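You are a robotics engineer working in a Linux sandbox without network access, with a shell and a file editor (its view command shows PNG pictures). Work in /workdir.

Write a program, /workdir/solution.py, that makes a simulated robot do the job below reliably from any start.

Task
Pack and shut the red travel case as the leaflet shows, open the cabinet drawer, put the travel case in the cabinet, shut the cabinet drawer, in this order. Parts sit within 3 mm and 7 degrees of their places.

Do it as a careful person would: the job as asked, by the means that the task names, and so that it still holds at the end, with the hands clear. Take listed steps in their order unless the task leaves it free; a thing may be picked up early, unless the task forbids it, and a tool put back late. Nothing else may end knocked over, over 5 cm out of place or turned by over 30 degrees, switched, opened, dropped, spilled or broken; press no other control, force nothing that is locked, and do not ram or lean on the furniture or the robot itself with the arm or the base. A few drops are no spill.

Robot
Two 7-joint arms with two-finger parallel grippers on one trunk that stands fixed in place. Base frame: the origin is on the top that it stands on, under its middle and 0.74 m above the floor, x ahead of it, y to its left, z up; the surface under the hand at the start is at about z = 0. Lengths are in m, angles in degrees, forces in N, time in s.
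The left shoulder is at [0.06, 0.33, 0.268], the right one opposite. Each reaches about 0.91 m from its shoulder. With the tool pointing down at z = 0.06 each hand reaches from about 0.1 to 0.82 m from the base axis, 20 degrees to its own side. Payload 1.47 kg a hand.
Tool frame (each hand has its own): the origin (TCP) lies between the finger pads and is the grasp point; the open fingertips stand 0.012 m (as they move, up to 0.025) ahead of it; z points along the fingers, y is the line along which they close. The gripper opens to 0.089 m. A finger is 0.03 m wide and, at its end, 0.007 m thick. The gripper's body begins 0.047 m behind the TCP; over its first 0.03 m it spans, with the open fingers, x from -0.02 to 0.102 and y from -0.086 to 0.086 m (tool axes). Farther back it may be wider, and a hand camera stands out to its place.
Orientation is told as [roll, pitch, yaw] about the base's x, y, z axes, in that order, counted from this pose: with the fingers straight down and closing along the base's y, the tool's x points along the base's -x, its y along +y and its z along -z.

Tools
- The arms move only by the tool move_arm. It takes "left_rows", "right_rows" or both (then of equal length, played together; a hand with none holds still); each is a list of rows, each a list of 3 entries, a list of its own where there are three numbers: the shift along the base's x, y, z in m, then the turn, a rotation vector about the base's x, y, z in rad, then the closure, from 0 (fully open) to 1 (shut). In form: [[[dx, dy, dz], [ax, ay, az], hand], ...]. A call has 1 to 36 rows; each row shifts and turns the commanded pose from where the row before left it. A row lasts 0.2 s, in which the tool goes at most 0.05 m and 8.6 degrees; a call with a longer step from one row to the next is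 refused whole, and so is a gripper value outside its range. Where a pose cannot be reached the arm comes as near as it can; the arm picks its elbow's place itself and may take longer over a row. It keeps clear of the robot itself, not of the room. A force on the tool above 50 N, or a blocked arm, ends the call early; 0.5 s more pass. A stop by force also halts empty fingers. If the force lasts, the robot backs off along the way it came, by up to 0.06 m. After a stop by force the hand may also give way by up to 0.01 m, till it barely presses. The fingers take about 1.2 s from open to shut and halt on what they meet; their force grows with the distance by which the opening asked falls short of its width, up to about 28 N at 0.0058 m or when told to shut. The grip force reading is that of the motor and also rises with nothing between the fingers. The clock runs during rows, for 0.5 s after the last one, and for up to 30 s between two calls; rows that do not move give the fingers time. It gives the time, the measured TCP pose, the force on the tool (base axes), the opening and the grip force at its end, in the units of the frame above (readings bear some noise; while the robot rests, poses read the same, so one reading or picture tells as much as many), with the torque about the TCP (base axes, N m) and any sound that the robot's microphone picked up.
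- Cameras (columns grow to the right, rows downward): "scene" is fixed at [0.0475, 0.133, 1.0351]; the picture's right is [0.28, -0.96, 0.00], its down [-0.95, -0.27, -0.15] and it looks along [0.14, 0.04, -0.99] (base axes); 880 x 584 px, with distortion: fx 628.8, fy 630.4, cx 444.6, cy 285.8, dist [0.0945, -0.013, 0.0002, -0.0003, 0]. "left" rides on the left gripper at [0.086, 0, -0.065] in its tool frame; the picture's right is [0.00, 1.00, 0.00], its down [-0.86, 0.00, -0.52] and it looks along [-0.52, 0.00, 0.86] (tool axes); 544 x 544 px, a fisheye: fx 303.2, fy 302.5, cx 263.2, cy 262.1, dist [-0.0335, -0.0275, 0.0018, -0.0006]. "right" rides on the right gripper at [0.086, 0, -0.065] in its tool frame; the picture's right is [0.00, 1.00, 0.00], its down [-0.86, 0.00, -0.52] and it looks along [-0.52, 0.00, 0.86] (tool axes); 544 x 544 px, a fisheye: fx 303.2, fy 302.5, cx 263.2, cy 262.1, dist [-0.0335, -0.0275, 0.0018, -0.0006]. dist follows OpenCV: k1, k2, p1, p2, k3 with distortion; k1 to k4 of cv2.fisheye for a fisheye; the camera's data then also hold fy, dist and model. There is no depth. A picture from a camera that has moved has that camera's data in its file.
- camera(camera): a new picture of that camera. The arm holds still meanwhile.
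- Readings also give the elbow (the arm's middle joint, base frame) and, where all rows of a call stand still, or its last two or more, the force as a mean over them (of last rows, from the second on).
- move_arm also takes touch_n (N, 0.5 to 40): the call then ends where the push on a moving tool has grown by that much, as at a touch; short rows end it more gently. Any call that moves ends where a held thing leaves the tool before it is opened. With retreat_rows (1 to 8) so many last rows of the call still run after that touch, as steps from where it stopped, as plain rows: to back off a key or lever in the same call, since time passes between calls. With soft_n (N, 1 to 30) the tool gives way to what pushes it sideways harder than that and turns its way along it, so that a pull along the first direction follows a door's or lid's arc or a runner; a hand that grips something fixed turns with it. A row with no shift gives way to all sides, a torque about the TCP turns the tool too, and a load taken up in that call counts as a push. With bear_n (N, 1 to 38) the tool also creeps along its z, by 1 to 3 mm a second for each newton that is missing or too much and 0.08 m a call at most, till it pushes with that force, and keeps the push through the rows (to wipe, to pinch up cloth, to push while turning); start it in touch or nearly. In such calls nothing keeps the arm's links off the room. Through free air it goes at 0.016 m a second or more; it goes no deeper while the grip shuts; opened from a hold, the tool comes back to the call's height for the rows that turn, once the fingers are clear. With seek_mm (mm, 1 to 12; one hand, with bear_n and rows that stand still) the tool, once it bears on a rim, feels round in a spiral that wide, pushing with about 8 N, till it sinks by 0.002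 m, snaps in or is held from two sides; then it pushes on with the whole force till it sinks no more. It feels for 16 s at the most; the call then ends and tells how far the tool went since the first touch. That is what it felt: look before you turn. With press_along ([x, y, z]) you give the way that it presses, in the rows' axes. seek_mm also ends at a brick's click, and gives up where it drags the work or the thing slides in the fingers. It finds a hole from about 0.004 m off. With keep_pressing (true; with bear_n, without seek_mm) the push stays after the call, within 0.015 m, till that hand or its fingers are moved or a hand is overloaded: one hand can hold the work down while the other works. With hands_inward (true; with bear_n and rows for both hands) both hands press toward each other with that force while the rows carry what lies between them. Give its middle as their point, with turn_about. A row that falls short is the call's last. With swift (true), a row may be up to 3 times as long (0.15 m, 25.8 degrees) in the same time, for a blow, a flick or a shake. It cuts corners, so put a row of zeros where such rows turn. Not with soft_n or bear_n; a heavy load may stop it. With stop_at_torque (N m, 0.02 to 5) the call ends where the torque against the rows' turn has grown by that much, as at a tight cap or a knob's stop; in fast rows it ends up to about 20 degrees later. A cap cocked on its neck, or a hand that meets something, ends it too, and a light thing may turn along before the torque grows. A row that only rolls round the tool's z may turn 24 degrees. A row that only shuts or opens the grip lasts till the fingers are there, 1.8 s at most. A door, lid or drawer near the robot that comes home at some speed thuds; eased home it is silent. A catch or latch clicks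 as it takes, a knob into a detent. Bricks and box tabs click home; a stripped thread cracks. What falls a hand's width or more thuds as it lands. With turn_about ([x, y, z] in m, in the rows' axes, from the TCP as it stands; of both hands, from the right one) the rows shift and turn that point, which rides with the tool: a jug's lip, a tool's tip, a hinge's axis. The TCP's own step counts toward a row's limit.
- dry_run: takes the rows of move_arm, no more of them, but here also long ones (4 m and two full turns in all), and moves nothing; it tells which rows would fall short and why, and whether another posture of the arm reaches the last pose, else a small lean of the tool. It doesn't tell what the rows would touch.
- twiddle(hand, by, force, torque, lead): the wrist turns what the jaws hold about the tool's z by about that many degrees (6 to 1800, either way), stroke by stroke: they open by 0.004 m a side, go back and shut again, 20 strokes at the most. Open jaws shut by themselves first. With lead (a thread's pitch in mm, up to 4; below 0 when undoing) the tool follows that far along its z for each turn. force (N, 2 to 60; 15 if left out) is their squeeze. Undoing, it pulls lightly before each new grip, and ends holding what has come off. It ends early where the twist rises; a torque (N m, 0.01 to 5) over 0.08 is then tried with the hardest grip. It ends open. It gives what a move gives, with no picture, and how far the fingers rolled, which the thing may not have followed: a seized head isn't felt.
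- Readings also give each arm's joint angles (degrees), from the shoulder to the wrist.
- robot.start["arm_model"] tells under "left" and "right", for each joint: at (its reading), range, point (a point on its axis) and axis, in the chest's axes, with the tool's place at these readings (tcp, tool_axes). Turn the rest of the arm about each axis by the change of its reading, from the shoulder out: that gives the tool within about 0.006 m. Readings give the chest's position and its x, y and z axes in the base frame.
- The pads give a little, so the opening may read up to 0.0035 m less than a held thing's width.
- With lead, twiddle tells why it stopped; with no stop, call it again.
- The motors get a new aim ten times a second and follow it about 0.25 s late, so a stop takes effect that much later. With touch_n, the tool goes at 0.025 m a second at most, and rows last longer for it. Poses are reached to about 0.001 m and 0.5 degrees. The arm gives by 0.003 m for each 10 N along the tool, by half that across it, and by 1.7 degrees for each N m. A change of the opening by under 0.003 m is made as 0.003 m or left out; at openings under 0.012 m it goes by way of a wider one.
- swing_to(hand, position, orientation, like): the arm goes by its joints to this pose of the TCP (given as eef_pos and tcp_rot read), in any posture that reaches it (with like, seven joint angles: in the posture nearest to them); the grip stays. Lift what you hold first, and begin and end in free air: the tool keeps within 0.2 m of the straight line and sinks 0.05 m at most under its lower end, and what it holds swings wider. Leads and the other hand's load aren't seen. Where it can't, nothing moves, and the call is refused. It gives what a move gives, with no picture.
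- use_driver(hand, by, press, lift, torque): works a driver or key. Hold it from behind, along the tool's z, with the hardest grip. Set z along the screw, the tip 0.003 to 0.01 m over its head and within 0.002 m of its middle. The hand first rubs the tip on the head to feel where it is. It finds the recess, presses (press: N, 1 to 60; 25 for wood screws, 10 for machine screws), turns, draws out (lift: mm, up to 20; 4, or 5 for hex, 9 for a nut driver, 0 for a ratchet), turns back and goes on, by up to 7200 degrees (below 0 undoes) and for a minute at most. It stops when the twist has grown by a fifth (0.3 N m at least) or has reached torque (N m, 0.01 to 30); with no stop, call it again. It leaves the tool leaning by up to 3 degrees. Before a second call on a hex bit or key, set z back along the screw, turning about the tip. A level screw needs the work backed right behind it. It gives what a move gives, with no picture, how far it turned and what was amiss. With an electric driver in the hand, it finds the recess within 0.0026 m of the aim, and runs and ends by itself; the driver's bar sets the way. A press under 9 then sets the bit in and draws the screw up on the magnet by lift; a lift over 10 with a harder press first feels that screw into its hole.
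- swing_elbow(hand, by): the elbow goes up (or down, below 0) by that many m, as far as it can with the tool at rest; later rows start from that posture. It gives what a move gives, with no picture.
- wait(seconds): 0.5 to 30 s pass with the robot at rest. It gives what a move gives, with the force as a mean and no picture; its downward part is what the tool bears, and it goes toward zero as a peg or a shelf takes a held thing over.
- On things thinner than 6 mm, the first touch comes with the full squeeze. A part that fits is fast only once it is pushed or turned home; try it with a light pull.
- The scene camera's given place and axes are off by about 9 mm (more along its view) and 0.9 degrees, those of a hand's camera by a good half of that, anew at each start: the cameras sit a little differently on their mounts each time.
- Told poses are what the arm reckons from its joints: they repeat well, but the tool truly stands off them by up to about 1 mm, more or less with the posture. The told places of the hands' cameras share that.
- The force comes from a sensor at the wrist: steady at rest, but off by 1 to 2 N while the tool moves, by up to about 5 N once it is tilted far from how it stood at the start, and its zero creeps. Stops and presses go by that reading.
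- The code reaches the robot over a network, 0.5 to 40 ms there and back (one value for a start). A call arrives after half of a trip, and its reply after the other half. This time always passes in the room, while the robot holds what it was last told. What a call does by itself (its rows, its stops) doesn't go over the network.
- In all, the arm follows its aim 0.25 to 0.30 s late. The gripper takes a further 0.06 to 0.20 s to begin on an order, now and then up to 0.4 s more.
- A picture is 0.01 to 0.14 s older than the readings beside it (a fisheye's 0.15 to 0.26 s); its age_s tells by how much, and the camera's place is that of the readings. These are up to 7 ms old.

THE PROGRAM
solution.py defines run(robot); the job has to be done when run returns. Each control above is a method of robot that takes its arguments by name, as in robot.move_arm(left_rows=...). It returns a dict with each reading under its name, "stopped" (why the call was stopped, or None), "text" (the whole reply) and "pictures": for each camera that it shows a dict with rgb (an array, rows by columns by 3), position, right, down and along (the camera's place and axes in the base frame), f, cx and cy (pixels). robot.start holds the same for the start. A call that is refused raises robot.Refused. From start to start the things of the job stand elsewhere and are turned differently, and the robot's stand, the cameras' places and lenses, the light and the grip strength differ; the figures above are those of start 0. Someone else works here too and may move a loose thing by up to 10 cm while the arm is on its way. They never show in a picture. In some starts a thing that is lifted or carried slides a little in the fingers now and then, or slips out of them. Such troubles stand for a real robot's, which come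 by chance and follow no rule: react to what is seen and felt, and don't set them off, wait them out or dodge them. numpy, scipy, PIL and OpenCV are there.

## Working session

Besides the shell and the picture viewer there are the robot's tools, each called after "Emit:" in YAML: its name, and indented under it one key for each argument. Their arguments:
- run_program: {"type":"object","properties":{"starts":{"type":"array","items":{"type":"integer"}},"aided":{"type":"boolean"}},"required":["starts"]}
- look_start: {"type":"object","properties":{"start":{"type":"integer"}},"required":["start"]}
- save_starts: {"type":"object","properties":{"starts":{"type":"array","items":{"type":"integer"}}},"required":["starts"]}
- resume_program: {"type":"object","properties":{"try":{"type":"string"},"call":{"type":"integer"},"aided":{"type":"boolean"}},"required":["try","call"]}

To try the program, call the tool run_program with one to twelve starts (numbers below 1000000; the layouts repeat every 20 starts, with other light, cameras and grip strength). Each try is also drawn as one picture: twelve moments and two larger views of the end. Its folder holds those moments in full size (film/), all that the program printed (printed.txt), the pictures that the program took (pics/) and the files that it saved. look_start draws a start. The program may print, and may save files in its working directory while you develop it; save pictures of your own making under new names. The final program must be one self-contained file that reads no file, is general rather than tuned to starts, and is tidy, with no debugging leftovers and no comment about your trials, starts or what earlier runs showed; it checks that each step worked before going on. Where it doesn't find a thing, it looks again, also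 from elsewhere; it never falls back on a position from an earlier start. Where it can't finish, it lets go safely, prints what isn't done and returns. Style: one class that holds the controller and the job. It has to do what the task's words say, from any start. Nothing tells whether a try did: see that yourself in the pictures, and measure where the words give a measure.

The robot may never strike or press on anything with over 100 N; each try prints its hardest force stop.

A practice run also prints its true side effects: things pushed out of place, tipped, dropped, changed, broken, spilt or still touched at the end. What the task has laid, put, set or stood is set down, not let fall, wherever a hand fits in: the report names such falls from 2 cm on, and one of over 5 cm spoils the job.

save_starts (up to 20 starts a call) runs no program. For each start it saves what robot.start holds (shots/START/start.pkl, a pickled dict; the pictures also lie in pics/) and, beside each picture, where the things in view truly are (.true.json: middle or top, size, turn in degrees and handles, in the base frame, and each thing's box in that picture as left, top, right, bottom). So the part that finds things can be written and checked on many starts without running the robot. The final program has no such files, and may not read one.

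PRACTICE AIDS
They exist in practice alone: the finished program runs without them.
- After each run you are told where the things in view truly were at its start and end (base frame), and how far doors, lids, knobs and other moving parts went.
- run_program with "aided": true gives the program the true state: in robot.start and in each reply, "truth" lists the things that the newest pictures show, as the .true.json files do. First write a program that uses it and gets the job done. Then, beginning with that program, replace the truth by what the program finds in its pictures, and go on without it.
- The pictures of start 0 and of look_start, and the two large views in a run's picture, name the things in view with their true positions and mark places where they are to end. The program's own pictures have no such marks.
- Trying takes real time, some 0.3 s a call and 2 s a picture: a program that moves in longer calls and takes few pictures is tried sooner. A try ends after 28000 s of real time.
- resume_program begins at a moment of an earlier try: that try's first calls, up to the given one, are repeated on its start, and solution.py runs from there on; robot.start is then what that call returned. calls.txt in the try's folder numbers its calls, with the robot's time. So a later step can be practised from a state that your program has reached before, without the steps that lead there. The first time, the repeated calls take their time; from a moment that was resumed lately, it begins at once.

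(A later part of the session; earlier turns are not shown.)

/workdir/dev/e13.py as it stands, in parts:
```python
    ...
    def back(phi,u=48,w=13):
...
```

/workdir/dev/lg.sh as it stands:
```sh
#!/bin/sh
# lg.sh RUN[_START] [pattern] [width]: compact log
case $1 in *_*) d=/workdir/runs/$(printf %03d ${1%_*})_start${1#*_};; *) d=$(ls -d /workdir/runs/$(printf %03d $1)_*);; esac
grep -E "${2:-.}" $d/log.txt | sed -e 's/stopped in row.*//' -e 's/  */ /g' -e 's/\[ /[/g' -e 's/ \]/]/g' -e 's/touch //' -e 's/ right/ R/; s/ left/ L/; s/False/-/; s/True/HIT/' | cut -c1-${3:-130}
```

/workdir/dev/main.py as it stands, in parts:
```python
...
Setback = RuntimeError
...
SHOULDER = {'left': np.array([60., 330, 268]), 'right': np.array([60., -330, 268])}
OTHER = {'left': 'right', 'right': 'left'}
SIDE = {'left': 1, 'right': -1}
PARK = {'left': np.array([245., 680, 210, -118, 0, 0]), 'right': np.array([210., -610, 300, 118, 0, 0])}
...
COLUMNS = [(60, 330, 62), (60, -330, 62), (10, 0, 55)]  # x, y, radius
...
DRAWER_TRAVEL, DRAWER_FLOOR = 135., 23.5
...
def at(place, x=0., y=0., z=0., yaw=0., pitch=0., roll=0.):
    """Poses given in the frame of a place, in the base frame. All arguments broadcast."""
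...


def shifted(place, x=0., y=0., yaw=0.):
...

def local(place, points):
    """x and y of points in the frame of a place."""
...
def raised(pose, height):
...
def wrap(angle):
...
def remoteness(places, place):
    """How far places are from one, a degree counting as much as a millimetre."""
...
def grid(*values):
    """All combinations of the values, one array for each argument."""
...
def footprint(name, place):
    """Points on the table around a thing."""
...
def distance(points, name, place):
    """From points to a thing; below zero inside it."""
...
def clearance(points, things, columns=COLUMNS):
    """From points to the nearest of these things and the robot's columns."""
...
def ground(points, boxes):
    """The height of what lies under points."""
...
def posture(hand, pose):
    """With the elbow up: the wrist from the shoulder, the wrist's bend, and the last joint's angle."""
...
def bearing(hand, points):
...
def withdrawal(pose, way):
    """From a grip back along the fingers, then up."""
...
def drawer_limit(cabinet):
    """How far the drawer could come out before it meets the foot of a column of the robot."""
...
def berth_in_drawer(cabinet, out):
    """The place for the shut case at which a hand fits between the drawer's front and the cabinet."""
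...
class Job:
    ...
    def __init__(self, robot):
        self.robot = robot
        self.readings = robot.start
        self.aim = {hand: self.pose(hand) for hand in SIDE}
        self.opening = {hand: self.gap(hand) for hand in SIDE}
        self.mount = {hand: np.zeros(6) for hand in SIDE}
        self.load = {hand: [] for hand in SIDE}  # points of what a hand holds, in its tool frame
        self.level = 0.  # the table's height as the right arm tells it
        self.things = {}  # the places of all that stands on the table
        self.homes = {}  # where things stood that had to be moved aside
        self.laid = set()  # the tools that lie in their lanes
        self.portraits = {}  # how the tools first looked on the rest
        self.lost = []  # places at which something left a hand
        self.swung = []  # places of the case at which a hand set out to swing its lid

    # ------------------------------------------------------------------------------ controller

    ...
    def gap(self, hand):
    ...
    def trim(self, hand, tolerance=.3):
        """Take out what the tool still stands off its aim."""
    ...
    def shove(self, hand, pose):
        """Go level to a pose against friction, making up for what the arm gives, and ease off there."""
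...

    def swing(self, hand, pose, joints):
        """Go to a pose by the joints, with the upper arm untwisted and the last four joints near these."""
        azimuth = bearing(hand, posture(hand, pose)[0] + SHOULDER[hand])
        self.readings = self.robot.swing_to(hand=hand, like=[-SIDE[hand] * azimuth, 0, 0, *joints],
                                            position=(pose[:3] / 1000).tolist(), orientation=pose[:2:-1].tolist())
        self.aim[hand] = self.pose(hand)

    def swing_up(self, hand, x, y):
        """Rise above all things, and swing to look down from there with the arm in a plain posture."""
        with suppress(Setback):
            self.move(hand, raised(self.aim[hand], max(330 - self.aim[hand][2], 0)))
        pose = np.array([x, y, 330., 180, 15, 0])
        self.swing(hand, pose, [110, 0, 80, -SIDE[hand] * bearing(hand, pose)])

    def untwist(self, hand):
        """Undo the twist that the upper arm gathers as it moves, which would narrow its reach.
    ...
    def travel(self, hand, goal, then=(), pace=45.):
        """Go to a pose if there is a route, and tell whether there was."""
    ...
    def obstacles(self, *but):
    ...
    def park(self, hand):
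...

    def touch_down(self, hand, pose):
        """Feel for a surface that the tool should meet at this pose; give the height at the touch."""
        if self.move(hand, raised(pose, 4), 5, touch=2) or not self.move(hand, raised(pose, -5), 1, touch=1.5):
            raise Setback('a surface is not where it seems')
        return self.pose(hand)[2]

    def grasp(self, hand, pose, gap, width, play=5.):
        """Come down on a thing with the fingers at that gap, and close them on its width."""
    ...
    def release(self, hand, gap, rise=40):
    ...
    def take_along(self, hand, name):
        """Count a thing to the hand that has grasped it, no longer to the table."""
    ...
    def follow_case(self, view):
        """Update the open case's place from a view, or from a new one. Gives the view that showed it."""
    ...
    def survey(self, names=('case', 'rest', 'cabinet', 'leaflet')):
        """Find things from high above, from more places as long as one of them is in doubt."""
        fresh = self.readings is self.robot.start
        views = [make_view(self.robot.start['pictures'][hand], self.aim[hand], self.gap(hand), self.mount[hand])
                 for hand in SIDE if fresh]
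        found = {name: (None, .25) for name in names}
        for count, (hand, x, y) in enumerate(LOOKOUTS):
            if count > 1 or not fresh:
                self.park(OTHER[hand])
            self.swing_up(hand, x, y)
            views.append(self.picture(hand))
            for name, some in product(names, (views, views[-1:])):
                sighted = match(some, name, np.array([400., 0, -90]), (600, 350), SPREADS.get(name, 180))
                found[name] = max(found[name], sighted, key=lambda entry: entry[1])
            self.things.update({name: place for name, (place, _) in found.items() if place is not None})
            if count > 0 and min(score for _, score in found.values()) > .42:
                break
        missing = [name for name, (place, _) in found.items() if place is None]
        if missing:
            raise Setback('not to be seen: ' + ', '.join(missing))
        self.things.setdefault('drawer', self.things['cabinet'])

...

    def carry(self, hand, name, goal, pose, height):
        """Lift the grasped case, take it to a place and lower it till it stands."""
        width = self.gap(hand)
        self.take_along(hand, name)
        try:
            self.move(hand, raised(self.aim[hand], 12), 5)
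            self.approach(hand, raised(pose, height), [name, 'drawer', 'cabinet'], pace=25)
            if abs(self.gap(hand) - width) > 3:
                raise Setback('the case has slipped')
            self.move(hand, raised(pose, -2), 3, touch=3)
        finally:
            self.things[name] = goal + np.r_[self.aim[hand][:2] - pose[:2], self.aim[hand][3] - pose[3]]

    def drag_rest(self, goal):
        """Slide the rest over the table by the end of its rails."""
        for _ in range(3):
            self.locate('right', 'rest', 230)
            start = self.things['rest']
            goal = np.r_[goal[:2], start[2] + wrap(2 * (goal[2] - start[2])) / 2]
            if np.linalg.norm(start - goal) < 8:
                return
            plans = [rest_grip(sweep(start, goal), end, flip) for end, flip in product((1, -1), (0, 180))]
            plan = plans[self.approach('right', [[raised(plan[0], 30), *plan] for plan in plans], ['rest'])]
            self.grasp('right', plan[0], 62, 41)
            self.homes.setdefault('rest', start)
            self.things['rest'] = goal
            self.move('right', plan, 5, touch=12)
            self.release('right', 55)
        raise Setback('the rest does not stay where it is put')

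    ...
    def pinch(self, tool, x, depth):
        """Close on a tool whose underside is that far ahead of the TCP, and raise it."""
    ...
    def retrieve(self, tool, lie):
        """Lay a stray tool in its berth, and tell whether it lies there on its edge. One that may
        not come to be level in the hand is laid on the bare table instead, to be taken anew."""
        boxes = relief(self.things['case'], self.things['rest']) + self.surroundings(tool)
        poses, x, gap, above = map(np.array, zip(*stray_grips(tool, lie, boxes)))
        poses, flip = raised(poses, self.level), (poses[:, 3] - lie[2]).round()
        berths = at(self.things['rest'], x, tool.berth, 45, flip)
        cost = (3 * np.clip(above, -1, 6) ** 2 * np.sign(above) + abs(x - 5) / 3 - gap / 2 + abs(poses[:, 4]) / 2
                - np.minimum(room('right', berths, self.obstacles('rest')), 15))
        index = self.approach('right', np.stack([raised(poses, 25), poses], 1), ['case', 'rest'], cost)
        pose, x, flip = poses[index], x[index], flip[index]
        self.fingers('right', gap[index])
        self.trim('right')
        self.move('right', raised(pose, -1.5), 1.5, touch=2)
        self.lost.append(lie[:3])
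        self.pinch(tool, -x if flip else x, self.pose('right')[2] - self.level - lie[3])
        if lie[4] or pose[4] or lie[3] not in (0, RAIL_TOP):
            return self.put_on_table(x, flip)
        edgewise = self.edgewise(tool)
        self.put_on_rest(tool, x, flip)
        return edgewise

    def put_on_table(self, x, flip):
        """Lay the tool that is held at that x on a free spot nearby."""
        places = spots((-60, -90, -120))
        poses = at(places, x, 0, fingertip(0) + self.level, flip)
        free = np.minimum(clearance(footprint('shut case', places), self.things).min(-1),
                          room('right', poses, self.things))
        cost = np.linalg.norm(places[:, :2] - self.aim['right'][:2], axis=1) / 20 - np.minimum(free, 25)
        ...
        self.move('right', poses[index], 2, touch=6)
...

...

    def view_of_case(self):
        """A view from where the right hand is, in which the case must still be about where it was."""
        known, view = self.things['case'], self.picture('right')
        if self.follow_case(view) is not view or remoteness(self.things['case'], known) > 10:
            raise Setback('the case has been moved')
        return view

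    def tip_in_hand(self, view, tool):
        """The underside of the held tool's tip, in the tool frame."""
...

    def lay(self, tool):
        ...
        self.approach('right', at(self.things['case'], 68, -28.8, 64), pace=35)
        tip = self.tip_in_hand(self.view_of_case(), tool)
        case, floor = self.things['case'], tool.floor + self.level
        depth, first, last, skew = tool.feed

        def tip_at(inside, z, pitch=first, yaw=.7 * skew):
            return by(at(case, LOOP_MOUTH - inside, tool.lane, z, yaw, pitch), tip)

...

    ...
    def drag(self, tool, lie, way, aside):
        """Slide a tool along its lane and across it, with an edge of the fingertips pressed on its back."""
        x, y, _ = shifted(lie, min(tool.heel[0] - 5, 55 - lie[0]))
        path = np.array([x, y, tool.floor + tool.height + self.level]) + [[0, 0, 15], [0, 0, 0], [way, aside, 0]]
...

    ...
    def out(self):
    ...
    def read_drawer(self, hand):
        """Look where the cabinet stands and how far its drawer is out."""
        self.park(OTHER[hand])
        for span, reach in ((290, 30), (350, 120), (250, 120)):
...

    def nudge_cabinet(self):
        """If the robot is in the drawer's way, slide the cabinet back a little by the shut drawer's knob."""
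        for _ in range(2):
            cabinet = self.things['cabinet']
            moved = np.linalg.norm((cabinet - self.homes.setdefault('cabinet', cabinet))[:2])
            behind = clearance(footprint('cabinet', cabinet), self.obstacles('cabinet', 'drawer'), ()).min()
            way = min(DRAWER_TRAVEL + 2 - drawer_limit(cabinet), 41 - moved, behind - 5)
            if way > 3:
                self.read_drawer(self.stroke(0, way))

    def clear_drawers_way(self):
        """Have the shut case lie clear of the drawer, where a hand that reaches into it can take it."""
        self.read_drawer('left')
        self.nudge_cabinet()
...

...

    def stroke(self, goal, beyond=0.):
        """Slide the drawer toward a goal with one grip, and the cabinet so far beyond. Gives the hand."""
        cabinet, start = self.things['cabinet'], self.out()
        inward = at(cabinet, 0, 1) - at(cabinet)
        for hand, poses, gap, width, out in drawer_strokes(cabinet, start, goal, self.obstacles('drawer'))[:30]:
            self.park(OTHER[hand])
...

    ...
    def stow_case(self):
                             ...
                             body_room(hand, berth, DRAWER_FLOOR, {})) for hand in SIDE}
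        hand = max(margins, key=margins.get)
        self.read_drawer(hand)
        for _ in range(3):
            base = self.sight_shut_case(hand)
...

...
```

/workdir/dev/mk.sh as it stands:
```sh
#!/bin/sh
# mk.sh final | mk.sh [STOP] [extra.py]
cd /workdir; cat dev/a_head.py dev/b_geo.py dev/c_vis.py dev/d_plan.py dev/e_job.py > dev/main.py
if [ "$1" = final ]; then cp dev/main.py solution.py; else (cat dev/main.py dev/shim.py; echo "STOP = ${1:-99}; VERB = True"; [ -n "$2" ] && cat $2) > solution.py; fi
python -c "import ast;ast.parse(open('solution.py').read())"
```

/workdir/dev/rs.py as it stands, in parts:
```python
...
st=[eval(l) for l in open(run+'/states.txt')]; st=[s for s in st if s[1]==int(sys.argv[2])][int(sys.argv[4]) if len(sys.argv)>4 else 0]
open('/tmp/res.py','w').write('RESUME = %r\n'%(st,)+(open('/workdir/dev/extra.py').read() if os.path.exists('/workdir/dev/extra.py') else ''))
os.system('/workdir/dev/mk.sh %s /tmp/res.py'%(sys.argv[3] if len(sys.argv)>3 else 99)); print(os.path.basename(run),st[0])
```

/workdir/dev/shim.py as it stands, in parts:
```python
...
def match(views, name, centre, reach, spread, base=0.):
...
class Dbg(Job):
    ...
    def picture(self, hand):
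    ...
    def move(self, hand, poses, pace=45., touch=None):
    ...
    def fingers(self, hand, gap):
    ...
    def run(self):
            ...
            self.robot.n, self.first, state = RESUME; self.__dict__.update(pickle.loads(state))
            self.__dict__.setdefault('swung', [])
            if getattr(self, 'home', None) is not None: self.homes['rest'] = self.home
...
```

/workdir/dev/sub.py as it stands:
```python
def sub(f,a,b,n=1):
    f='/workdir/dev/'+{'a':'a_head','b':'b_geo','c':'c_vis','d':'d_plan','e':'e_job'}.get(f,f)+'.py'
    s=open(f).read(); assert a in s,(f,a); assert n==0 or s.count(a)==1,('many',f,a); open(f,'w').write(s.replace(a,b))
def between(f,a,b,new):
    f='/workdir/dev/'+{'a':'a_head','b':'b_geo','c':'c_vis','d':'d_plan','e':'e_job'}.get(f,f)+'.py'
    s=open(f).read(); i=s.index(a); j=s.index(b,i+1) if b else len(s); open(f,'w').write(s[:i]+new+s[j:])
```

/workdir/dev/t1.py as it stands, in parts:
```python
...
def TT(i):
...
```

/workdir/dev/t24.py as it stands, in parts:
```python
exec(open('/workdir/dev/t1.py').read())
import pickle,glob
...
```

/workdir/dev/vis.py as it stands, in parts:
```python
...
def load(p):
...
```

```bash
cd /workdir && python - <<'E'
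exec(open('dev/sub.py').read())
# A and B1
between('e','    def view_of_case(self):','    def tip_in_hand', '')
sub('e','''        tip = self.tip_in_hand(self.view_of_case(), tool)
        case, floor = self.things['case'], tool.floor + self.level
''','''        known, view = self.things['case'], self.picture('right')
        if self.follow_case(view) is not view or remoteness(self.things['case'], known) > 10:
            raise Setback('the case has been moved')
        tip, case, floor = self.tip_in_hand(view, tool), self.things['case'], tool.floor + self.level
''')
sub('e','''        self.view_of_case()
        self.trim('right')
        if self.move('right', tip_at(-3, floor - 1), 1, touch=1.5):
            floor += max(self.aim['right'][2] - tip_at(-3, floor + .5)[2], 0)  # the tip may have sagged
        self.laid.add(tool.name)
''','''        place, score = match([self.picture('right')], 'case', case, 25, 10)
        if score < .2 or remoteness(place, case) > 12:
            raise Setback('the case has been moved')
        self.laid.add(tool.name)
        self.trim('right')
        if self.move('right', tip_at(-3, floor - 1), 1, touch=1.5):
            floor += max(self.aim['right'][2] - tip_at(-3, floor + .5)[2], 0)  # the tip may have sagged
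''')
# B2
sub('e','''        self.lost.append(lie[:3])
        self.pinch(''','''        self.lost.append(lie[:3])
        if self.fingers('right', 0) < .5 and above[index] > 0:
            return self.drag_free(tool, lie, boxes)
        self.pinch(''')
sub('e','''    def put_on_table(self, x, flip):''','''    def drag_free(self, tool, lie, boxes):
        """Drag a stray tool sideways, away from what lies too close beside it for a finger."""
        self.release('right', 0)
        x, y = grid(np.linspace(-.4, .4, 9) * tool.length, range(4, 25, 2))
        side = min((1, -1), key=lambda side: ground(at(lie, x, side * y), boxes).mean())
        case = self.things['case']
        inside = np.r_[local(case, lie), wrap(lie[2] - case[2])]
        self.drag(tool._replace(floor=lie[3]), inside, *shifted(inside * [0, 0, 1], 0, 16 * side)[:2])

    def put_on_table(self, x, flip):''')
sub('e',"x, y, _ = shifted(lie, min(tool.heel[0] - 5, 55 - lie[0]))","x, y, _ = shifted(lie, np.clip(55 - lie[0], 0, tool.heel[0] - 5))")
# C
between('e','    def carry(self','    def drag_rest','''    def carry(self, hand, name, goal, pose, height):
        """Lift the grasped case, take it to a place and lower it till it stands. If the arm can't
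        bring it there, take it back."""
        width, start, origin = self.gap(hand), self.aim[hand], self.take_along(hand, name)
        hover = partial(self.approach, hand, but=['drawer', 'cabinet'], pace=25)
        try:
            self.move(hand, raised(start, 12), 5)
            hover(raised(pose, height))
            if abs(self.gap(hand) - width) > 3:
                raise Setback('the case has slipped')
            self.move(hand, raised(pose, -2), 3, touch=3)
        except Setback:
            if len(self.load[hand]):
                self.balked.append(hand)
                goal, pose = origin, start
                hover(raised(pose, height))
                self.move(hand, raised(pose, -2), 3, touch=3)
                self.release(hand, width + 8)
            raise
        finally:
            self.things[name] = goal + np.r_[self.aim[hand][:2] - pose[:2], self.aim[hand][3] - pose[3]]

''')
sub('e','''        self.swung = []  # places of the case at which a hand set out to swing its lid
''','''        self.swung = []  # places of the case at which a hand set out to swing its lid
        self.balked = []  # hands that could not bring the case to a place
''')
sub('e',"        hand = max(margins, key=margins.get)\n        self.read_drawer(hand)\n","        hand = max(SIDE, key=lambda hand: margins[hand] - 10 * self.balked.count(hand))\n        self.read_drawer(hand)\n")
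between('e','    def swing(self','    def swing_up','''    def swing(self, hand, pose, joints, twist=0.):
        """Go to a pose by the joints, with that twist in the upper arm and the last four joints near these."""
        azimuth = bearing(hand, posture(hand, pose)[0] + SHOULDER[hand])
        self.readings = self.robot.swing_to(hand=hand, like=[-SIDE[hand] * azimuth - twist, 0, twist, *joints],
                                            position=(pose[:3] / 1000).tolist(), orientation=pose[:2:-1].tolist())
        self.aim[hand] = self.pose(hand)

''')
sub('e','''    def touch_down(self''','''    def make_way(self, hand):
        """Park the other arm for a hand's work at the drawer. If that is near the left shoulder,
        turn the shoulder ahead, which takes its housing out of the right hand's way."""
        self.park(OTHER[hand])
        near = distance(SHOULDER['left'] * [1, 1, 0], 'drawer', shifted(self.things['cabinet'], 0, -DRAWER_TRAVEL)) < 150
        if hand == 'right' and near and self.readings['left_joint angles'][0] < -20:
            self.swing('left', PARK['left'], [116, -10, 80, 8], -35)

    def touch_down(self''')
sub('e','''        """Look where the cabinet stands and how far its drawer is out."""
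        self.park(OTHER[hand])''','''        """Look where the cabinet stands and how far its drawer is out."""
        self.make_way(hand)''')
sub('e','''            self.park(OTHER[hand])
            self.untwist(hand)
            if self.travel(hand, withdrawal(poses[0], 45)[0], [*poses, *withdrawal(poses[-1] + beyond * inward, 45)]):
                self.grasp(hand, poses[0], gap, width)
                end = self.aim[hand] + (start - out) * inward
                self.things.update(cabinet=shifted(cabinet, 0, beyond), drawer=shifted(cabinet, 0, beyond - out))
                if beyond:
                    self.shove(hand, end + beyond * inward)
''','''            self.make_way(hand)
            self.untwist(hand)
            if self.travel(hand, withdrawal(poses[0], 45)[0], [*poses, *withdrawal(poses[-1] + nudge, 45)]):
                self.grasp(hand, poses[0], gap, width)
                end = self.aim[hand] + (start - out) * inward
                self.things.update(cabinet=shifted(cabinet, 0, beyond), drawer=shifted(cabinet, 0, beyond - out))
                if beyond:
                    self.shove(hand, end + nudge)
''')
sub('e','''    def stroke(self, goal, beyond=0.):
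        """Slide the drawer toward a goal with one grip, and the cabinet so far beyond. Gives the hand."""
        cabinet, start = self.things['cabinet'], self.out()
        inward = at(cabinet, 0, 1) - at(cabinet)
''','''    def stroke(self, goal, beyond=0., aside=0.):
        """Slide the drawer toward a goal with one grip, and the cabinet so far beyond. Gives the hand."""
        cabinet, start = self.things['cabinet'], self.out()
        inward, nudge = at(cabinet, 0, 1) - at(cabinet), at(cabinet, aside, beyond) - at(cabinet)
''')
between('e','    def nudge_cabinet','    def clear_drawers_way','''    def nudge_cabinet(self):
        """If a column of the robot is in the drawer's way, slide the cabinet a little back and
        aside by the shut drawer's knob."""
        for _ in range(2):
            cabinet, feet = self.things['cabinet'], np.array(COLUMNS) * [1, 1, 0]
            moved = np.linalg.norm((cabinet - self.homes.setdefault('cabinet', cabinet))[:2])
            behind = clearance(footprint('cabinet', cabinet), self.obstacles('cabinet', 'drawer'), ()).min()
            way = min(DRAWER_TRAVEL + 2 - drawer_limit(cabinet), 39 - moved, behind - 5)
            foot = feet[distance(feet, 'drawer', shifted(cabinet, 0, -DRAWER_TRAVEL)).argmin()]
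            if way > 3:
                self.read_drawer(self.stroke(0, way, -np.sign(local(cabinet, foot)[0]) * way / 2))

''')
E
sed -i "s/self.__dict__.setdefault('swung', \[\])/self.__dict__.setdefault('swung', []); self.__dict__.setdefault('balked', [])/" dev/shim.py
python - <<'E'
exec(open('/workdir/dev/t1.py').read().replace("'dev","'/workdir/dev"))
for i in range(20):
    c=TT(i)['cabinet']; b=berth_in_drawer(c,135)
    print(i,'%.0f %.0f'%(distance(SHOULDER['left']*[1,1,0],'drawer',shifted(c,0,-135)),np.linalg.norm(b[:2]-SHOULDER['left'][:2])),end=' | ')
E
python dev/rs.py 89_138 13
```

```text
0 99 233 | 1 57 167 | 2 89 194 | 3 190 280 | 4 149 272 | 5 149 239 | 6 106 196 | 7 48 171 | 8 132 218 | 9 108 226 | 10 123 208 | 11 104 230 | 12 166 251 | 13 119 208 | 14 131 221 | 15 128 257 | 16 35 164 | 17 212 339 | 18 88 176 | 19 187 272 | 089_start138 607
```

```bash
cd /workdir && python - <<'E'
exec(open('dev/sub.py').read())
sub('e','''        near = distance(SHOULDER['left'] * [1, 1, 0], 'drawer', shifted(self.things['cabinet'], 0, -DRAWER_TRAVEL)) < 150
        if hand == 'right' and near and self.readings['left_joint angles'][0] < -20:
''','''        free = distance(SHOULDER['left'] * [1, 1, 0], 'drawer', shifted(self.things['cabinet'], 0, -DRAWER_TRAVEL))
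        if hand == 'right' and free < 110 and self.readings['left_joint angles'][0] < -20:
''')
E
python dev/rs.py 89_138 13
```

```text
089_start138 607
```

Emit:
resume_program:
  try: "089_start138"
  call: 607
  aided: true

```text
start 138: the program ran to its end; ended at 1251 s after 167 calls; force stops 0; side effects: none; picture: runs/092_start138/film.png
truly, at the start (base frame, m): travel case middle [0.162, -0.029, 0.007], turned 146.0 degrees; knurled cuticle pusher middle [0.118, -0.198, 0.02], turned -88.0 degrees; brass ear pick middle [0.214, -0.195, 0.02], turned -88.0 degrees; pocket nail file middle [0.15, -0.197, 0.02], turned -88.0 degrees; fingernail clipper middle [0.086, -0.199, 0.021], turned -88.0 degrees; slant tweezers middle [0.246, -0.194, 0.021], turned -88.0 degrees; toenail clipper middle [0.182, -0.196, 0.022], turned -88.0 degrees; cabinet drawer middle [0.329, 0.202, 0.034], slid to 0.0 (shut 0.0, open 0.135); manicure leaflet middle [0.534, -0.217, 0.133], turned -97.0 degrees; one drawer cabinet middle [0.358, 0.199, 0.046], turned -97.0 degrees; tool rest middle [0.166, -0.196, 0.009], turned -88.0 degrees; toenail clipper elastic middle [0.189, -0.028, 0.008], slid to -0.0 (shut 0.0, open 0.004); slant tweezers elastic middle [0.18, -0.042, 0.007], slid to -0.0 (shut 0.0, open 0.004); fingernail clipper elastic middle [0.171, -0.055, 0.007], slid to -0.0 (shut 0.0, open 0.004); pocket nail file elastic middle [0.157, -0.076, 0.009], slid to -0.0 (shut 0.0, open 0.004); brass ear pick elastic middle [0.148, -0.089, 0.009], slid to -0.0 (shut 0.0, open 0.004)
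truly, at the end (base frame, m): travel case middle [0.327, 0.196, 0.03], turned 84.0 degrees; cabinet drawer middle [0.329, 0.202, 0.034], slid to -0.0 (shut 0.0, open 0.135)
truly, parts that move: cabinet drawer slides from 0 (shut) to 135 (open) mm: 0 at the start, 0 to 135 on the way, -0 at the end; toenail clipper elastic slides from 0 (shut) to 4 (open) mm: -0 at the start, -0 to 0.5 on the way, 0.4 at the end; slant tweezers elastic slides from 0 (shut) to 4 (open) mm: -0 at the start, -0 to 0.5 on the way, 0.4 at the end; fingernail clipper elastic slides from 0 (shut) to 4 (open) mm: -0 at the start, -0 to 0.4 on the way, 0.2 at the end; pocket nail file elastic slides from 0 (shut) to 4 (open) mm: -0 at the start, -0 to 0.3 on the way, 0.3 at the end; brass ear pick elastic slides from 0 (shut) to 4 (open) mm: -0 at the start, -0 to 0.3 on the way, 0.3 at the end; knurled cuticle pusher elastic slides from 0 (shut) to 4 (open) mm: -0 at the start, -0 to 0.3 on the way, 0.3 at the end; travel case lid turns from 0 (shut) to 180 (open) degrees: 180 at the start, -0 to 181 on the way, -0 at the end
Done.
```

```bash
cd /workdir && dev/lg.sh 92 '==|swing|closed|FAIL|HIT|True|stroke|^[a-z]' 150 | cut -c1-150
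```

```text
== 13 clear the drawer's way call 607 t=924 real 0
== 14 open the drawer call 614 t=944 real 7
 swing L [-29 -15 -30 133 -8 59 6] [-16 -17 -42 133 -13 60 11] 
 closed R [237. 207.6 53.7 -7. -10. 19.9] gap 22.0 grip 27.8 F [-1.5 -2.9 -1.] j [43 27 26 121 -55 18 -58]
 stroke R
 swing R [20 25 47 91 0 70 -88] [56 19 2 90 17 72 -100] 
 closed L [213.5 206.3 86.4 -96.7 25.2 -0.1] gap 11.6 grip 27.8 F [1.1 0.6 1.3] j [21 -31 38 166 1 57 134]
 stroke L
== 15 put the case in the drawer call 657 t=1028 real 34
 closed R [227.8 -124.6 29.6 -149. 0.2 -0.1] gap 56.0 grip 27.3 F [-0.5 -0.4 -0.2] j [16 -15 41 169 25 23 2]
 R HIT [193.1 215.8 65.9 -96.2 0.3 0.] off [0.6 0.3 14.4] F [-0.2 0.1 -1.] gap 55.2 
 swing R [33 30 51 100 -26 62 9] [61 21 16 101 -7 58 -2] 
== 16 shut the drawer call 686 t=1087 real 55
 swing L [-8 -20 -49 133 -17 61 13] [-56 -12 -5 133 -1 59 1] 
 swing L [-54 -13 -7 134 -2 59 1] [-16 -18 -42 133 -14 60 11] 
 closed L [137. 214.5 86.7 -96.6 24.8 0.4] gap 11.6 grip 28.2 F [3.9 -0.1 0.9] j [34 -49 47 172 21 70 134]
 stroke L
 closed R [163.9 153.1 89.4 -96.9 0. 0.2] gap 11.6 grip 27.9 F [2.2 -0.5 -0.5] j [56 16 21 121 -9 43 1]
 stroke R
 closed R [177.6 213.5 55.2 -6.5 -10. 19.8] gap 22.0 grip 28.2 F [-0.1 -0.9 0.6] j [63 23 13 124 -46 16 -57]
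 stroke R
== 17 tidy up call 751 t=1206 real 100
 closed R [377.7 -146.2 31.7 -118. 0. -0.1] gap 40.0 grip 27.3 F [-0.1 0. 0.1] j [-3 5 32 150 -6 25 -27]
 swing R [4 -71 61 155 39 88 104] [47 -37 25 159 4 70 141] 
```

```bash
cd /workdir && sed -n '668,682p' runs/092_start138/calls.txt; head -3 runs/092_start138/calls.txt; wc -l runs/092_start138/calls.txt; grep -n 'HIT\|True' runs/092_start138/log.txt | grep ' 65.9' | cut -c1-300; cat > solution.py <<'E'
import numpy as np
from PIL import Image
def run(robot):
    print(robot.start['text'][:900])
    r = robot.camera(camera='right')
    for t in r['truth']['things'] if isinstance(r['truth'], dict) else r['truth']:
        if t['name'] in ('travel case', 'cabinet drawer', 'one drawer cabinet'): print(t)
    robot.camera(camera='scene')
E
sed -n '738,750p' runs/083_start96/calls.txt
```

```text
668 1058.2 s wait
669 1058.2 s camera
670 1058.5 s dry_run
671 1062.7 s move_arm
672 1063.8 s move_arm
673 1066.0 s move_arm
674 1067.8 s move_arm
675 1069.0 s move_arm
676 1069.1 s dry_run
677 1075.1 s move_arm
678 1078.8 s move_arm
679 1079.8 s move_arm
680 1081.9 s move_arm
681 1082.7 s move_arm
682 1084.1 s swing_to
1 1.2 s move_arm
2 5.4 s swing_to
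3 6.5 s wait
774 runs/092_start138/calls.txt
45:    touch right True [193.1 215.8  65.9 -96.2   0.3   0. ] off [ 0.6  0.3 14.4] F [-0.2  0.1 -1. ] gap 55.2  stopped in row 16 (right hand): the force on the tool change
738 1094.0 s camera
739 1094.3 s dry_run
740 1097.5 s move_arm
741 1099.0 s move_arm
742 1101.2 s move_arm
743 1103.1 s move_arm
744 1104.3 s move_arm
745 1104.4 s dry_run
746 1111.2 s move_arm
747 1113.5 s move_arm
748 1114.7 s move_arm
749 1116.8 s move_arm
750 1117.0 s dry_run
```

Emit:
resume_program:
  try: "083_start96"
  call: 747
  aided: true

```text
start 96: the program ran to its end; ended at 1114 s after 2 calls; force stops 0; side effects: mc lid is still touched; mc drawer is still touched; picture: runs/093_start96/film.png
truly, at the start (base frame, m): travel case middle [0.315, -0.022, 0.007], turned -14.0 degrees; knurled cuticle pusher middle [0.183, -0.248, 0.02], turned -58.0 degrees; brass ear pick middle [0.264, -0.197, 0.02], turned -58.0 degrees; pocket nail file middle [0.21, -0.231, 0.02], turned -58.0 degrees; fingernail clipper middle [0.155, -0.264, 0.021], turned -58.0 degrees; slant tweezers middle [0.291, -0.18, 0.021], turned -58.0 degrees; toenail clipper middle [0.237, -0.214, 0.022], turned -58.0 degrees; cabinet drawer middle [0.319, 0.276, 0.034], slid to 0.0 (shut 0.0, open 0.135); manicure leaflet middle [0.583, -0.108, 0.133], turned -88.0 degrees; one drawer cabinet middle [0.346, 0.285, 0.046], turned -71.0 degrees; knurled cuticle pusher elastic middle [0.311, 0.055, 0.009], slid to -0.0 (shut 0.0, open 0.004); brass ear pick elastic middle [0.308, 0.039, 0.009], slid to -0.0 (shut 0.0, open 0.004); travel case lid middle [0.329, 0.034, 0.004], turned to 180.0 degrees (shut 0.0, open 180.0); pocket nail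 file elastic middle [0.304, 0.023, 0.009], slid to -0.0 (shut 0.0, open 0.004); tool rest middle [0.223, -0.222, 0.009], turned -58.0 degrees; fingernail clipper elastic middle [0.298, -0.001, 0.007], slid to -0.0 (shut 0.0, open 0.004)
truly, at the end (base frame, m): travel case middle [0.232, 0.243, 0.05], turned -69.0 degrees; knurled cuticle pusher middle [0.208, 0.259, 0.062], turned -70.0 degrees; brass ear pick middle [0.226, 0.263, 0.062], turned -68.0 degrees; pocket nail file middle [0.239, 0.269, 0.061], turned -69.0 degrees; fingernail clipper middle [0.24, 0.268, 0.052], turned -69.0 degrees; slant tweezers middle [0.225, 0.263, 0.051], turned -70.0 degrees; toenail clipper middle [0.209, 0.258, 0.052], turned -69.0 degrees; cabinet drawer middle [0.244, 0.247, 0.034], slid to 0.1163 (shut 0.0, open 0.135); cabinet top [0.251, 0.25, 0.023], turned -69.0 degrees; travel case lid middle [0.232, 0.243, 0.066], turned to 0.3 degrees (shut 0.0, open 180.0); brass ear pick elastic middle [0.224, 0.264, 0.062], slid to 0.0002 (shut 0.0, open 0.004); pocket nail file elastic middle [0.24, 0.27, 0.061], slid to 0.0003 (shut 0.0, open 0.004); knurled cuticle pusher elastic middle [0.209, 0.258, 0.061], slid to 0.0002 (shut 0.0, open 0.004); slant tweezers elastic middle [0.225, 0.264, 0.051], slid to 0.0004 (shut 0.0, open 0.004); toenail clipper elastic middle [0.21, 0.258, 0.052], slid to 0.0004 (shut 0.0, open 0.004); fingernail clipper elastic middle [0.24, 0.27, 0.051], slid to 0.0003 (shut 0.0, open 0.004)
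truly, parts that move: cabinet drawer slides from 0 (shut) to 135 (open) mm: 0 at the start, 0 to 117.1 on the way, 116.3 at the end; knurled cuticle pusher elastic slides from 0 (shut) to 4 (open) mm: -0 at the start, -0 to 0.3 on the way, 0.2 at the end; brass ear pick elastic slides from 0 (shut) to 4 (open) mm: -0 at the start, -0 to 0.3 on the way, 0.2 at the end; travel case lid turns from 0 (shut) to 180 (open) degrees: 180 at the start, -0 to 181 on the way, 0.3 at the end; pocket nail file elastic slides from 0 (shut) to 4 (open) mm: -0 at the start, -0 to 0.3 on the way, 0.3 at the end; fingernail clipper elastic slides from 0 (shut) to 4 (open) mm: -0 at the start, -0 to 0.4 on the way, 0.3 at the end; slant tweezers elastic slides from 0 (shut) to 4 (open) mm: -0 at the start, -0 to 0.5 on the way, 0.4 at the end; toenail clipper elastic slides from 0 (shut) to 4 (open) mm: -0 at the start, -0 to 0.5 on the way, 0.4 at the end
time: 1113.5
left_eef_pos: [0.2448, 0.6798, 0.2105]
left_tcp_rot: [0.1, 0.2, -118.0]
left_ft_force: [-0.2, -0.7, 0.8]
left_wrist_torque: [0.09, -0.02, -0.02]
left_finger_gap: 0.0452
left_grasp_force: 0.0
left_joint angles: [-35.3, -14.5, -25.4, 133.7, -7.1, 59.5, 5.6]
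left_elbow: [0.0249, 0.3321, 0.5641]
right_eef_pos: [0.2321, 0.2455, 0.0859]
right_tcp_rot: [-0.6, 0.1, -69.4]
right_ft_force: [-0.1, 1.1, 0.5]
right_wrist_torque: [-0.02, 0.02, -0.05]
right_finger_gap: 0.0552
right_grasp_force: 23.5
right_joint angles: [42.7, 41.0, 38.7, 92.4, -28.6, 57.2, -20.2]
right_elbow: [0.202, -0.1551, 0.462]
right joints allow a turn about the tool's z of: [230.0, -170.0]
chest position: [0.0001, 0.0001, 0.2679]
chest axes: [[1.0, 0.0, 0.0], [0.0, 1.0, 0.0], [0.0, 0.0, 1.0]]
stopped in row 9 (right hand): the force on the tool changed by as much as was asked; the commanded pose now lies on the row'
{'name': 'travel case', 'centre': [0.232, 0.243, 0.05], 'size': [0.14, 0.056, 0.013], 'yaw': -69.0, 'tilt': 0, 'foot_top_z': [0.043, 0.057]}
{'name': 'cabinet drawer', 'centre': [0.244, 0.247, 0.034], 'handles': [[0.168, 0.217, 0.044]], 'moves': 'slides', 'axis': [-0.93, -0.37, 0.0], 'now': 0.1163, 'shut_open': [0.0, 0.135]}
```

```bash
cd /workdir && echo "Dbg.make_way = lambda self, hand: self.park(OTHER[hand])" > dev/extra.py && python dev/rs.py 89_138 15 16 && rm dev/extra.py
```

```text
089_start138 660
```

Emit:
resume_program:
  try: "089_start138"
  call: 660
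  aided: true

```text
start 138: the program ran to its end; ended at 1138 s after 60 calls; force stops 0; side effects: none; picture: runs/094_start138/film.png
truly, at the start (base frame, m): travel case middle [0.162, -0.029, 0.007], turned 146.0 degrees; knurled cuticle pusher middle [0.118, -0.198, 0.02], turned -88.0 degrees; brass ear pick middle [0.214, -0.195, 0.02], turned -88.0 degrees; pocket nail file middle [0.15, -0.197, 0.02], turned -88.0 degrees; fingernail clipper middle [0.086, -0.199, 0.021], turned -88.0 degrees; slant tweezers middle [0.246, -0.194, 0.021], turned -88.0 degrees; toenail clipper middle [0.182, -0.196, 0.022], turned -88.0 degrees; cabinet drawer middle [0.329, 0.202, 0.034], slid to 0.0 (shut 0.0, open 0.135); manicure leaflet middle [0.534, -0.217, 0.133], turned -97.0 degrees; one drawer cabinet middle [0.358, 0.199, 0.046], turned -97.0 degrees; tool rest middle [0.166, -0.196, 0.009], turned -88.0 degrees; toenail clipper elastic middle [0.189, -0.028, 0.008], slid to -0.0 (shut 0.0, open 0.004); slant tweezers elastic middle [0.18, -0.042, 0.007], slid to -0.0 (shut 0.0, open 0.004); fingernail clipper elastic middle [0.171, -0.055, 0.007], slid to -0.0 (shut 0.0, open 0.004); pocket nail file elastic middle [0.157, -0.076, 0.009], slid to -0.0 (shut 0.0, open 0.004); brass ear pick elastic middle [0.148, -0.089, 0.009], slid to -0.0 (shut 0.0, open 0.004)
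truly, at the end (base frame, m): travel case middle [0.192, 0.218, 0.03], turned -97.0 degrees; cabinet drawer middle [0.195, 0.218, 0.034], slid to 0.135 (shut 0.0, open 0.135); cabinet top [0.202, 0.217, 0.023], turned -97.0 degrees; travel case lid middle [0.192, 0.218, 0.046], turned to -0.0 degrees (shut 0.0, open 180.0); one drawer cabinet middle [0.358, 0.199, 0.046], turned -97.0 degrees
truly, parts that move: cabinet drawer slides from 0 (shut) to 135 (open) mm: 0 at the start, 0 to 135 on the way, 135 at the end; toenail clipper elastic slides from 0 (shut) to 4 (open) mm: -0 at the start, -0 to -0 on the way, -0 at the end; slant tweezers elastic slides from 0 (shut) to 4 (open) mm: -0 at the start, -0 to -0 on the way, -0 at the end; fingernail clipper elastic slides from 0 (shut) to 4 (open) mm: -0 at the start, -0 to -0 on the way, -0 at the end; pocket nail file elastic slides from 0 (shut) to 4 (open) mm: -0 at the start, -0 to -0 on the way, -0 at the end; brass ear pick elastic slides from 0 (shut) to 4 (open) mm: -0 at the start, -0 to -0 on the way, -0 at the end; travel case lid turns from 0 (shut) to 180 (open) degrees: -0 at the start, -0 to 0.1 on the way, -0 at the end
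put the case in the drawer: the right arm finds no way there
Done.
```

```bash
cd /workdir && dev/lg.sh 94 '==|swing|closed|FAIL|HIT|True|stroke|MOVED|^[a-z]' 150 | cut -c1-150; python dev/rs2.py 89_130 8 1 340 9
```

```text
== 15 put the case in the drawer call 660 t=1033 real 0
 swing R [-2 -21 71 125 31 47 -25] [48 -6 25 126 6 41 -7] 
 closed R [227.7 -125.6 29.9 -148.8 0. -0.3] gap 56.0 grip 27.8 F [-0.6 0.2 -0.5] j [27 -13 27 170 17 22 7]
 R HIT [228.6 -126.1 29.8 -148.8 0. -0.3] off [0.8 -0.6 1.8] F [-0.5 -0.2 -0.2] gap 56.0 
put the case in the drawer: the R arm finds no way there
== 15 put the case in the drawer call 694 t=1087 real 26
 MOVED caset [2 -3 0] 0
 closed L [235.5 -120.4 28. 31.2 25.2 -0.1] gap 56.0 grip 27.5 F [-0.4 -0.3 1.] j [59 23 1 124 41 38 -122]
 L HIT [190.3 211.1 59.2 -97. 25.2 -0.1] off [0.1 0.8 9.7] F [0.7 0.1 -0.7] gap 56.0 
 MOVED caset [-37 344 23] -128
089_start130 340
```

Emit:
resume_program:
  try: "089_start130"
  call: 340
  aided: true

```text
start 130: the program ran to its end; ended at 877 s after 282 calls; force stops 0; side effects: none; picture: runs/095_start130/film.png
truly, at the start (base frame, m): travel case middle [0.414, -0.084, 0.007], turned 6.0 degrees; knurled cuticle pusher middle [0.348, -0.182, 0.02], turned -95.0 degrees; brass ear pick middle [0.444, -0.191, 0.02], turned -95.0 degrees; pocket nail file middle [0.38, -0.185, 0.02], turned -95.0 degrees; fingernail clipper middle [0.317, -0.179, 0.021], turned -95.0 degrees; slant tweezers middle [0.476, -0.194, 0.021], turned -95.0 degrees; toenail clipper middle [0.412, -0.188, 0.022], turned -95.0 degrees; cabinet drawer middle [0.378, 0.232, 0.034], slid to 0.0 (shut 0.0, open 0.135); one drawer cabinet middle [0.407, 0.232, 0.046], turned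 -90.0 degrees; knurled cuticle pusher elastic middle [0.384, -0.012, 0.009], slid to -0.0 (shut 0.0, open 0.004); travel case lid middle [0.408, -0.026, 0.004], turned to 180.0 degrees (shut 0.0, open 180.0); brass ear pick elastic middle [0.386, -0.029, 0.009], slid to -0.0 (shut 0.0, open 0.004); pocket nail file elastic middle [0.388, -0.045, 0.009], slid to -0.0 (shut 0.0, open 0.004); tool rest middle [0.396, -0.186, 0.009], turned -95.0 degrees; toenail clipper elastic middle [0.394, -0.102, 0.008], slid to -0.0 (shut 0.0, open 0.004); slant tweezers elastic middle [0.392, -0.085, 0.007], slid to -0.0 (shut 0.0, open 0.004)
truly, at the end (base frame, m): travel case middle [0.158, -0.05, 0.007], turned -116.0 degrees; knurled cuticle pusher middle [0.235, -0.064, 0.009], turned -117.0 degrees; brass ear pick middle [0.22, -0.056, 0.009], turned -116.0 degrees; pocket nail file middle [0.205, -0.05, 0.009], turned -113.0 degrees; fingernail clipper middle [0.183, -0.037, 0.008], turned -115.0 degrees; slant tweezers middle [0.476, -0.194, 0.021], turned -95.0 degrees; toenail clipper middle [0.412, -0.188, 0.022], turned -95.0 degrees; cabinet drawer middle [0.378, 0.232, 0.034], slid to 0.0 (shut 0.0, open 0.135); toenail clipper elastic middle [0.154, -0.024, 0.008], slid to -0.0 (shut 0.0, open 0.004); slant tweezers elastic middle [0.169, -0.031, 0.007], slid to -0.0 (shut 0.0, open 0.004); fingernail clipper elastic middle [0.183, -0.038, 0.008], slid to 0.0005 (shut 0.0, open 0.004); pocket nail file elastic middle [0.205, -0.049, 0.009], slid to 0.0003 (shut 0.0, open 0.004); brass ear pick elastic middle [0.22, -0.056, 0.009], slid to 0.0003 (shut 0.0, open 0.004); knurled cuticle pusher elastic middle [0.235, -0.063, 0.009], slid to 0.0003 (shut 0.0, open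 0.004); travel case lid middle [0.21, -0.075, 0.004], turned to 180.0 degrees (shut 0.0, open 180.0); tool rest middle [0.396, -0.186, 0.009], turned -95.0 degrees
truly, parts that move: cabinet drawer slides from 0 (shut) to 135 (open) mm: 0 at the start, 0 to 0 on the way, 0 at the end; knurled cuticle pusher elastic slides from 0 (shut) to 4 (open) mm: -0 at the start, -0 to 0.3 on the way, 0.3 at the end; travel case lid turns from 0 (shut) to 180 (open) degrees: 180 at the start, 179.2 to 181 on the way, 180 at the end; brass ear pick elastic slides from 0 (shut) to 4 (open) mm: -0 at the start, -0 to 0.3 on the way, 0.3 at the end; pocket nail file elastic slides from 0 (shut) to 4 (open) mm: -0 at the start, -0 to 0.3 on the way, 0.3 at the end; toenail clipper elastic slides from 0 (shut) to 4 (open) mm: -0 at the start, -0 to -0 on the way, -0 at the end; slant tweezers elastic slides from 0 (shut) to 4 (open) mm: -0 at the start, -0 to -0 on the way, -0 at the end; fingernail clipper elastic slides from 0 (shut) to 4 (open) mm: -0 at the start, -0 to 0.6 on the way, 0.5 at the end
Done.
```

```bash
cd /workdir && dev/lg.sh 95 '==|closed|FAIL|TRUE|find|drag|lie|retr|MOVED|^[a-z]' 150 | cut -c1-150
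```

```text
== 8 pack the fingernail clipper call 340 t=502 real 0
 TRUE fingernail clipper [175. -71. 8.] -110.0 tilt 0
 closed R [227.5 -113.2 81.9 -55.8 18. -0.3] gap 0.0 grip 21.1 F [0.6 -0.5 -0.3] j [66 -27 -28 169 10 33 -91]
 TRUE fingernail clipper [175. -71. 8.] -110.0 tilt 0
 find fingernail clipper [175.7 -72.8 -110.3 5. 0.]
 closed R [173.8 -77.3 38.4 -110.3 -0.1 0.3] gap 0.0 grip 21.2 F [0.7 0. -0.2] j [64 -12 1 167 0 24 -3]
 drag None
 retrieve None
 MOVED caset [-8 3 0] -6; pushk [-9 -5 0] -5; pickb [-8 -3 0] -6; filep [-8 -2 0] -5; clipf [-16 9 0] -1
 TRUE fingernail clipper [159. -62. 8.] -111.0 tilt 0
 closed R [227.3 -112.5 81.9 -55.8 17.5 -0.2] gap 0.0 grip 21.1 F [1. 0.1 -0.6] j [75 -30 -40 169 -2 32 -82]
 TRUE fingernail clipper [159. -62. 8.] -111.0 tilt 0
 find fingernail clipper [158.8 -64.3 -112.8 5. 0.]
 closed R [156.6 -68.6 30.8 -113. -0.2 0.] gap 9.9 grip 26.0 F [1. 0.1 -0.3] j [44 -10 28 167 13 23 -6]
 retrieve None
 MOVED clipf [172 23 -5] -9
 TRUE fingernail clipper [331. -39. 3.] -120.0 tilt 0
 closed R [218.5 -112.1 81.3 -55.4 17.9 0.] gap 0.0 grip 20.9 F [0.6 0. -0.1] j [53 -26 -10 170 23 34 -99]
 TRUE fingernail clipper [331. -39. 3.] -120.0 tilt 0
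 find fingernail clipper [332.5 -41.1 -117.5 0. 0.]
 closed R [330.5 -45.7 25.4 -117.6 -0.3 -0.1] gap 9.9 grip 25.7 F [0.7 0. -0.1] j [66 10 -19 144 7 26 -21]
 retrieve -
 MOVED clipf [-14 -138 18] 25
 TRUE fingernail clipper [317. -177. 21.] -95.0 tilt 0
 closed R [314.6 -207.4 46.2 -95.7 -0.1 -0.1] gap 9.9 grip 26.1 F [0.5 0.2 -0.1] j [51 -14 -29 166 -15 27 -47]
 MOVED clipf [-176 95 18] -20
 MOVED clipf [25 14 -23] 0
 MOVED clipf [3 8 -8] 0
 true lie [6.7 -12.9 0.]
 lie_of fingernail clipper [7.2 -11.5 0.]
 closed R [145.1 -91.8 44.4 155.4 0.1 -0.2] gap 0.0 grip 20.2 F [1. 0. -0.4] j [43 -21 34 171 25 29 77]
 MOVED clipf [11 24 0] 0
 true lie [-18.8 -12.7 0.]
 lie_of fingernail clipper [-18.8 -11.5 0.]
 true lie [-20.1 -12.2 0.]
 lie_of fingernail clipper [-20. -11.5 0.]
 MOVED pushk [0 -3 0] -1; filep [1 -3 0] 0
 true lie [-22.6 -12.5 1.]
 lie_of fingernail clipper [-23.2 -12.3 0.]
```

```bash
cd /workdir && dev/mk.sh && cat dev/t17.py dev/t23.py
```

```text
# t17.py RUN..: last seen lie vs the true lie averaged over the later pictures
import sys,glob,pickle,re,numpy as np
np.set_printoptions(precision=1,suppress=True,linewidth=200)
exec(open('dev/a_head.py').read()); exec(open('dev/b_geo.py').read())
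R={}; out=[]
for a in sys.argv[1:]:
  for d in sorted(glob.glob('runs/%03d_start*'%int(a))):
    last={}; n=0
    for l in open(d+'/log.txt'):
        m=re.match(r'  pic (\d+)',l)
        if m: n=int(m[1])
        m=re.match(r'  lie_of (.*) \[(.*)\]',l)
        if m: last[m[1]]=(n,np.array(m[2].split(),float))
    true={}
    for f in sorted(glob.glob(d+'/v*.pkl')):
        T=pickle.load(open(f,'rb'))[-1]; l=T.get('travel case lid'); k=int(f[-7:-4])
        if not l or l['centre'][2]>.0075: continue
        g=lambda v: np.r_[1000*np.array(v['centre'][:2]),v['yaw']]; h=shifted(g(T['travel case']),0,29.3)
        for t in TOOLS:
            if t.name in last and k>=last[t.name][0]:
                v=[v for k_,v in T.items() if k_.endswith(t.name)][0]; x,y=local(h,g(v))
                true.setdefault(t.name,[]).append([x-LOOP_X,y-t.lane,wrap(v['yaw']-h[2])])
    s=d[5:]
    for t in TOOLS:
        if t.name not in true: continue
        tr=np.mean(true[t.name],0); se=last[t.name][1]-[LOOP_X,t.lane,0]
        s+=' | %4.1f/%4.1f %4.1f/%4.1f%s'%(se[0],tr[0],se[1],tr[1],'!' if np.hypot(*tr[:2])>2.3 else ' ')
        R.setdefault(t.name,[]).append(np.r_[se,tr]); out.append((d,t.name,last[t.name][0],se,tr))
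    print(s)
for k,v in R.items():
    v=np.array(v); print('%-20s'%k,'true',v[:,3:].mean(0),v[:,3:].std(0),'true-seen',(v[:,3:]-v[:,:3]).mean(0),(v[:,3:]-v[:,:3]).std(0))
pickle.dump(out,open('/tmp/lies.pkl','wb'))
# t23.py RUN..: true lies with the case open (after packing) vs shut (steps 13..)
import sys,glob,pickle,re,numpy as np
np.set_printoptions(precision=1,suppress=True,linewidth=200)
exec(open('dev/a_head.py').read()); exec(open('dev/b_geo.py').read())
R={}
for a in sys.argv[1:]:
  for d in sorted(glob.glob('runs/%03d_start*'%int(a))):
    st={}; step=0
    for l in open(d+'/log.txt'):
        if l.startswith('=='): step=int(l.split()[1])
        m=re.match(r'  pic (\d+)',l)
        if m: st[int(m[1])]=step
    true={}; prev=None
    for f in sorted(glob.glob(d+'/v*.pkl')):
        k=int(f[-7:-4])
        if st[k]<11: continue
        T=pickle.load(open(f,'rb'))[-1]
        g=lambda v: np.r_[1000*np.array(v['centre'][:2]),v['yaw']]; h=shifted(g(T['travel case']),0,29.3)
        for t in TOOLS:
            v=[v for k_,v in T.items() if k_.endswith(t.name)][0]; x,y=local(h,g(v)); a_=wrap(v['yaw']-h[2])
            if t.lane>0 and y<0: y,a_=-y,-a_
            if abs(x-LOOP_X)<15 and abs(y-t.lane)<8: true.setdefault((t.name,st[k]>12),set()).add((x-LOOP_X,y-t.lane,a_))
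    s=d[5:]
    for t in TOOLS:
        if (t.name,True) in true:
            b,e=np.mean(list(true[t.name,False]),0),np.mean(list(true[t.name,True]),0); R.setdefault(t.name,[]).append(np.r_[b,e])
            s+=' | %4.1f %4.1f %2.0f%s'%(*e,'!' if np.hypot(*e[:2])>2.5 or abs(e[2])>5 else ' ')
    if '!' in s: print(s)
for k,v in R.items():
    v=np.array(v); print('%-20s'%k,len(v),'end',v[:,3:].mean(0),v[:,3:].std(0),'change',(v[:,3:]-v[:,:3]).mean(0),(v[:,3:]-v[:,:3]).std(0),abs(v[:,3:]-v[:,:3]).max(0))
```

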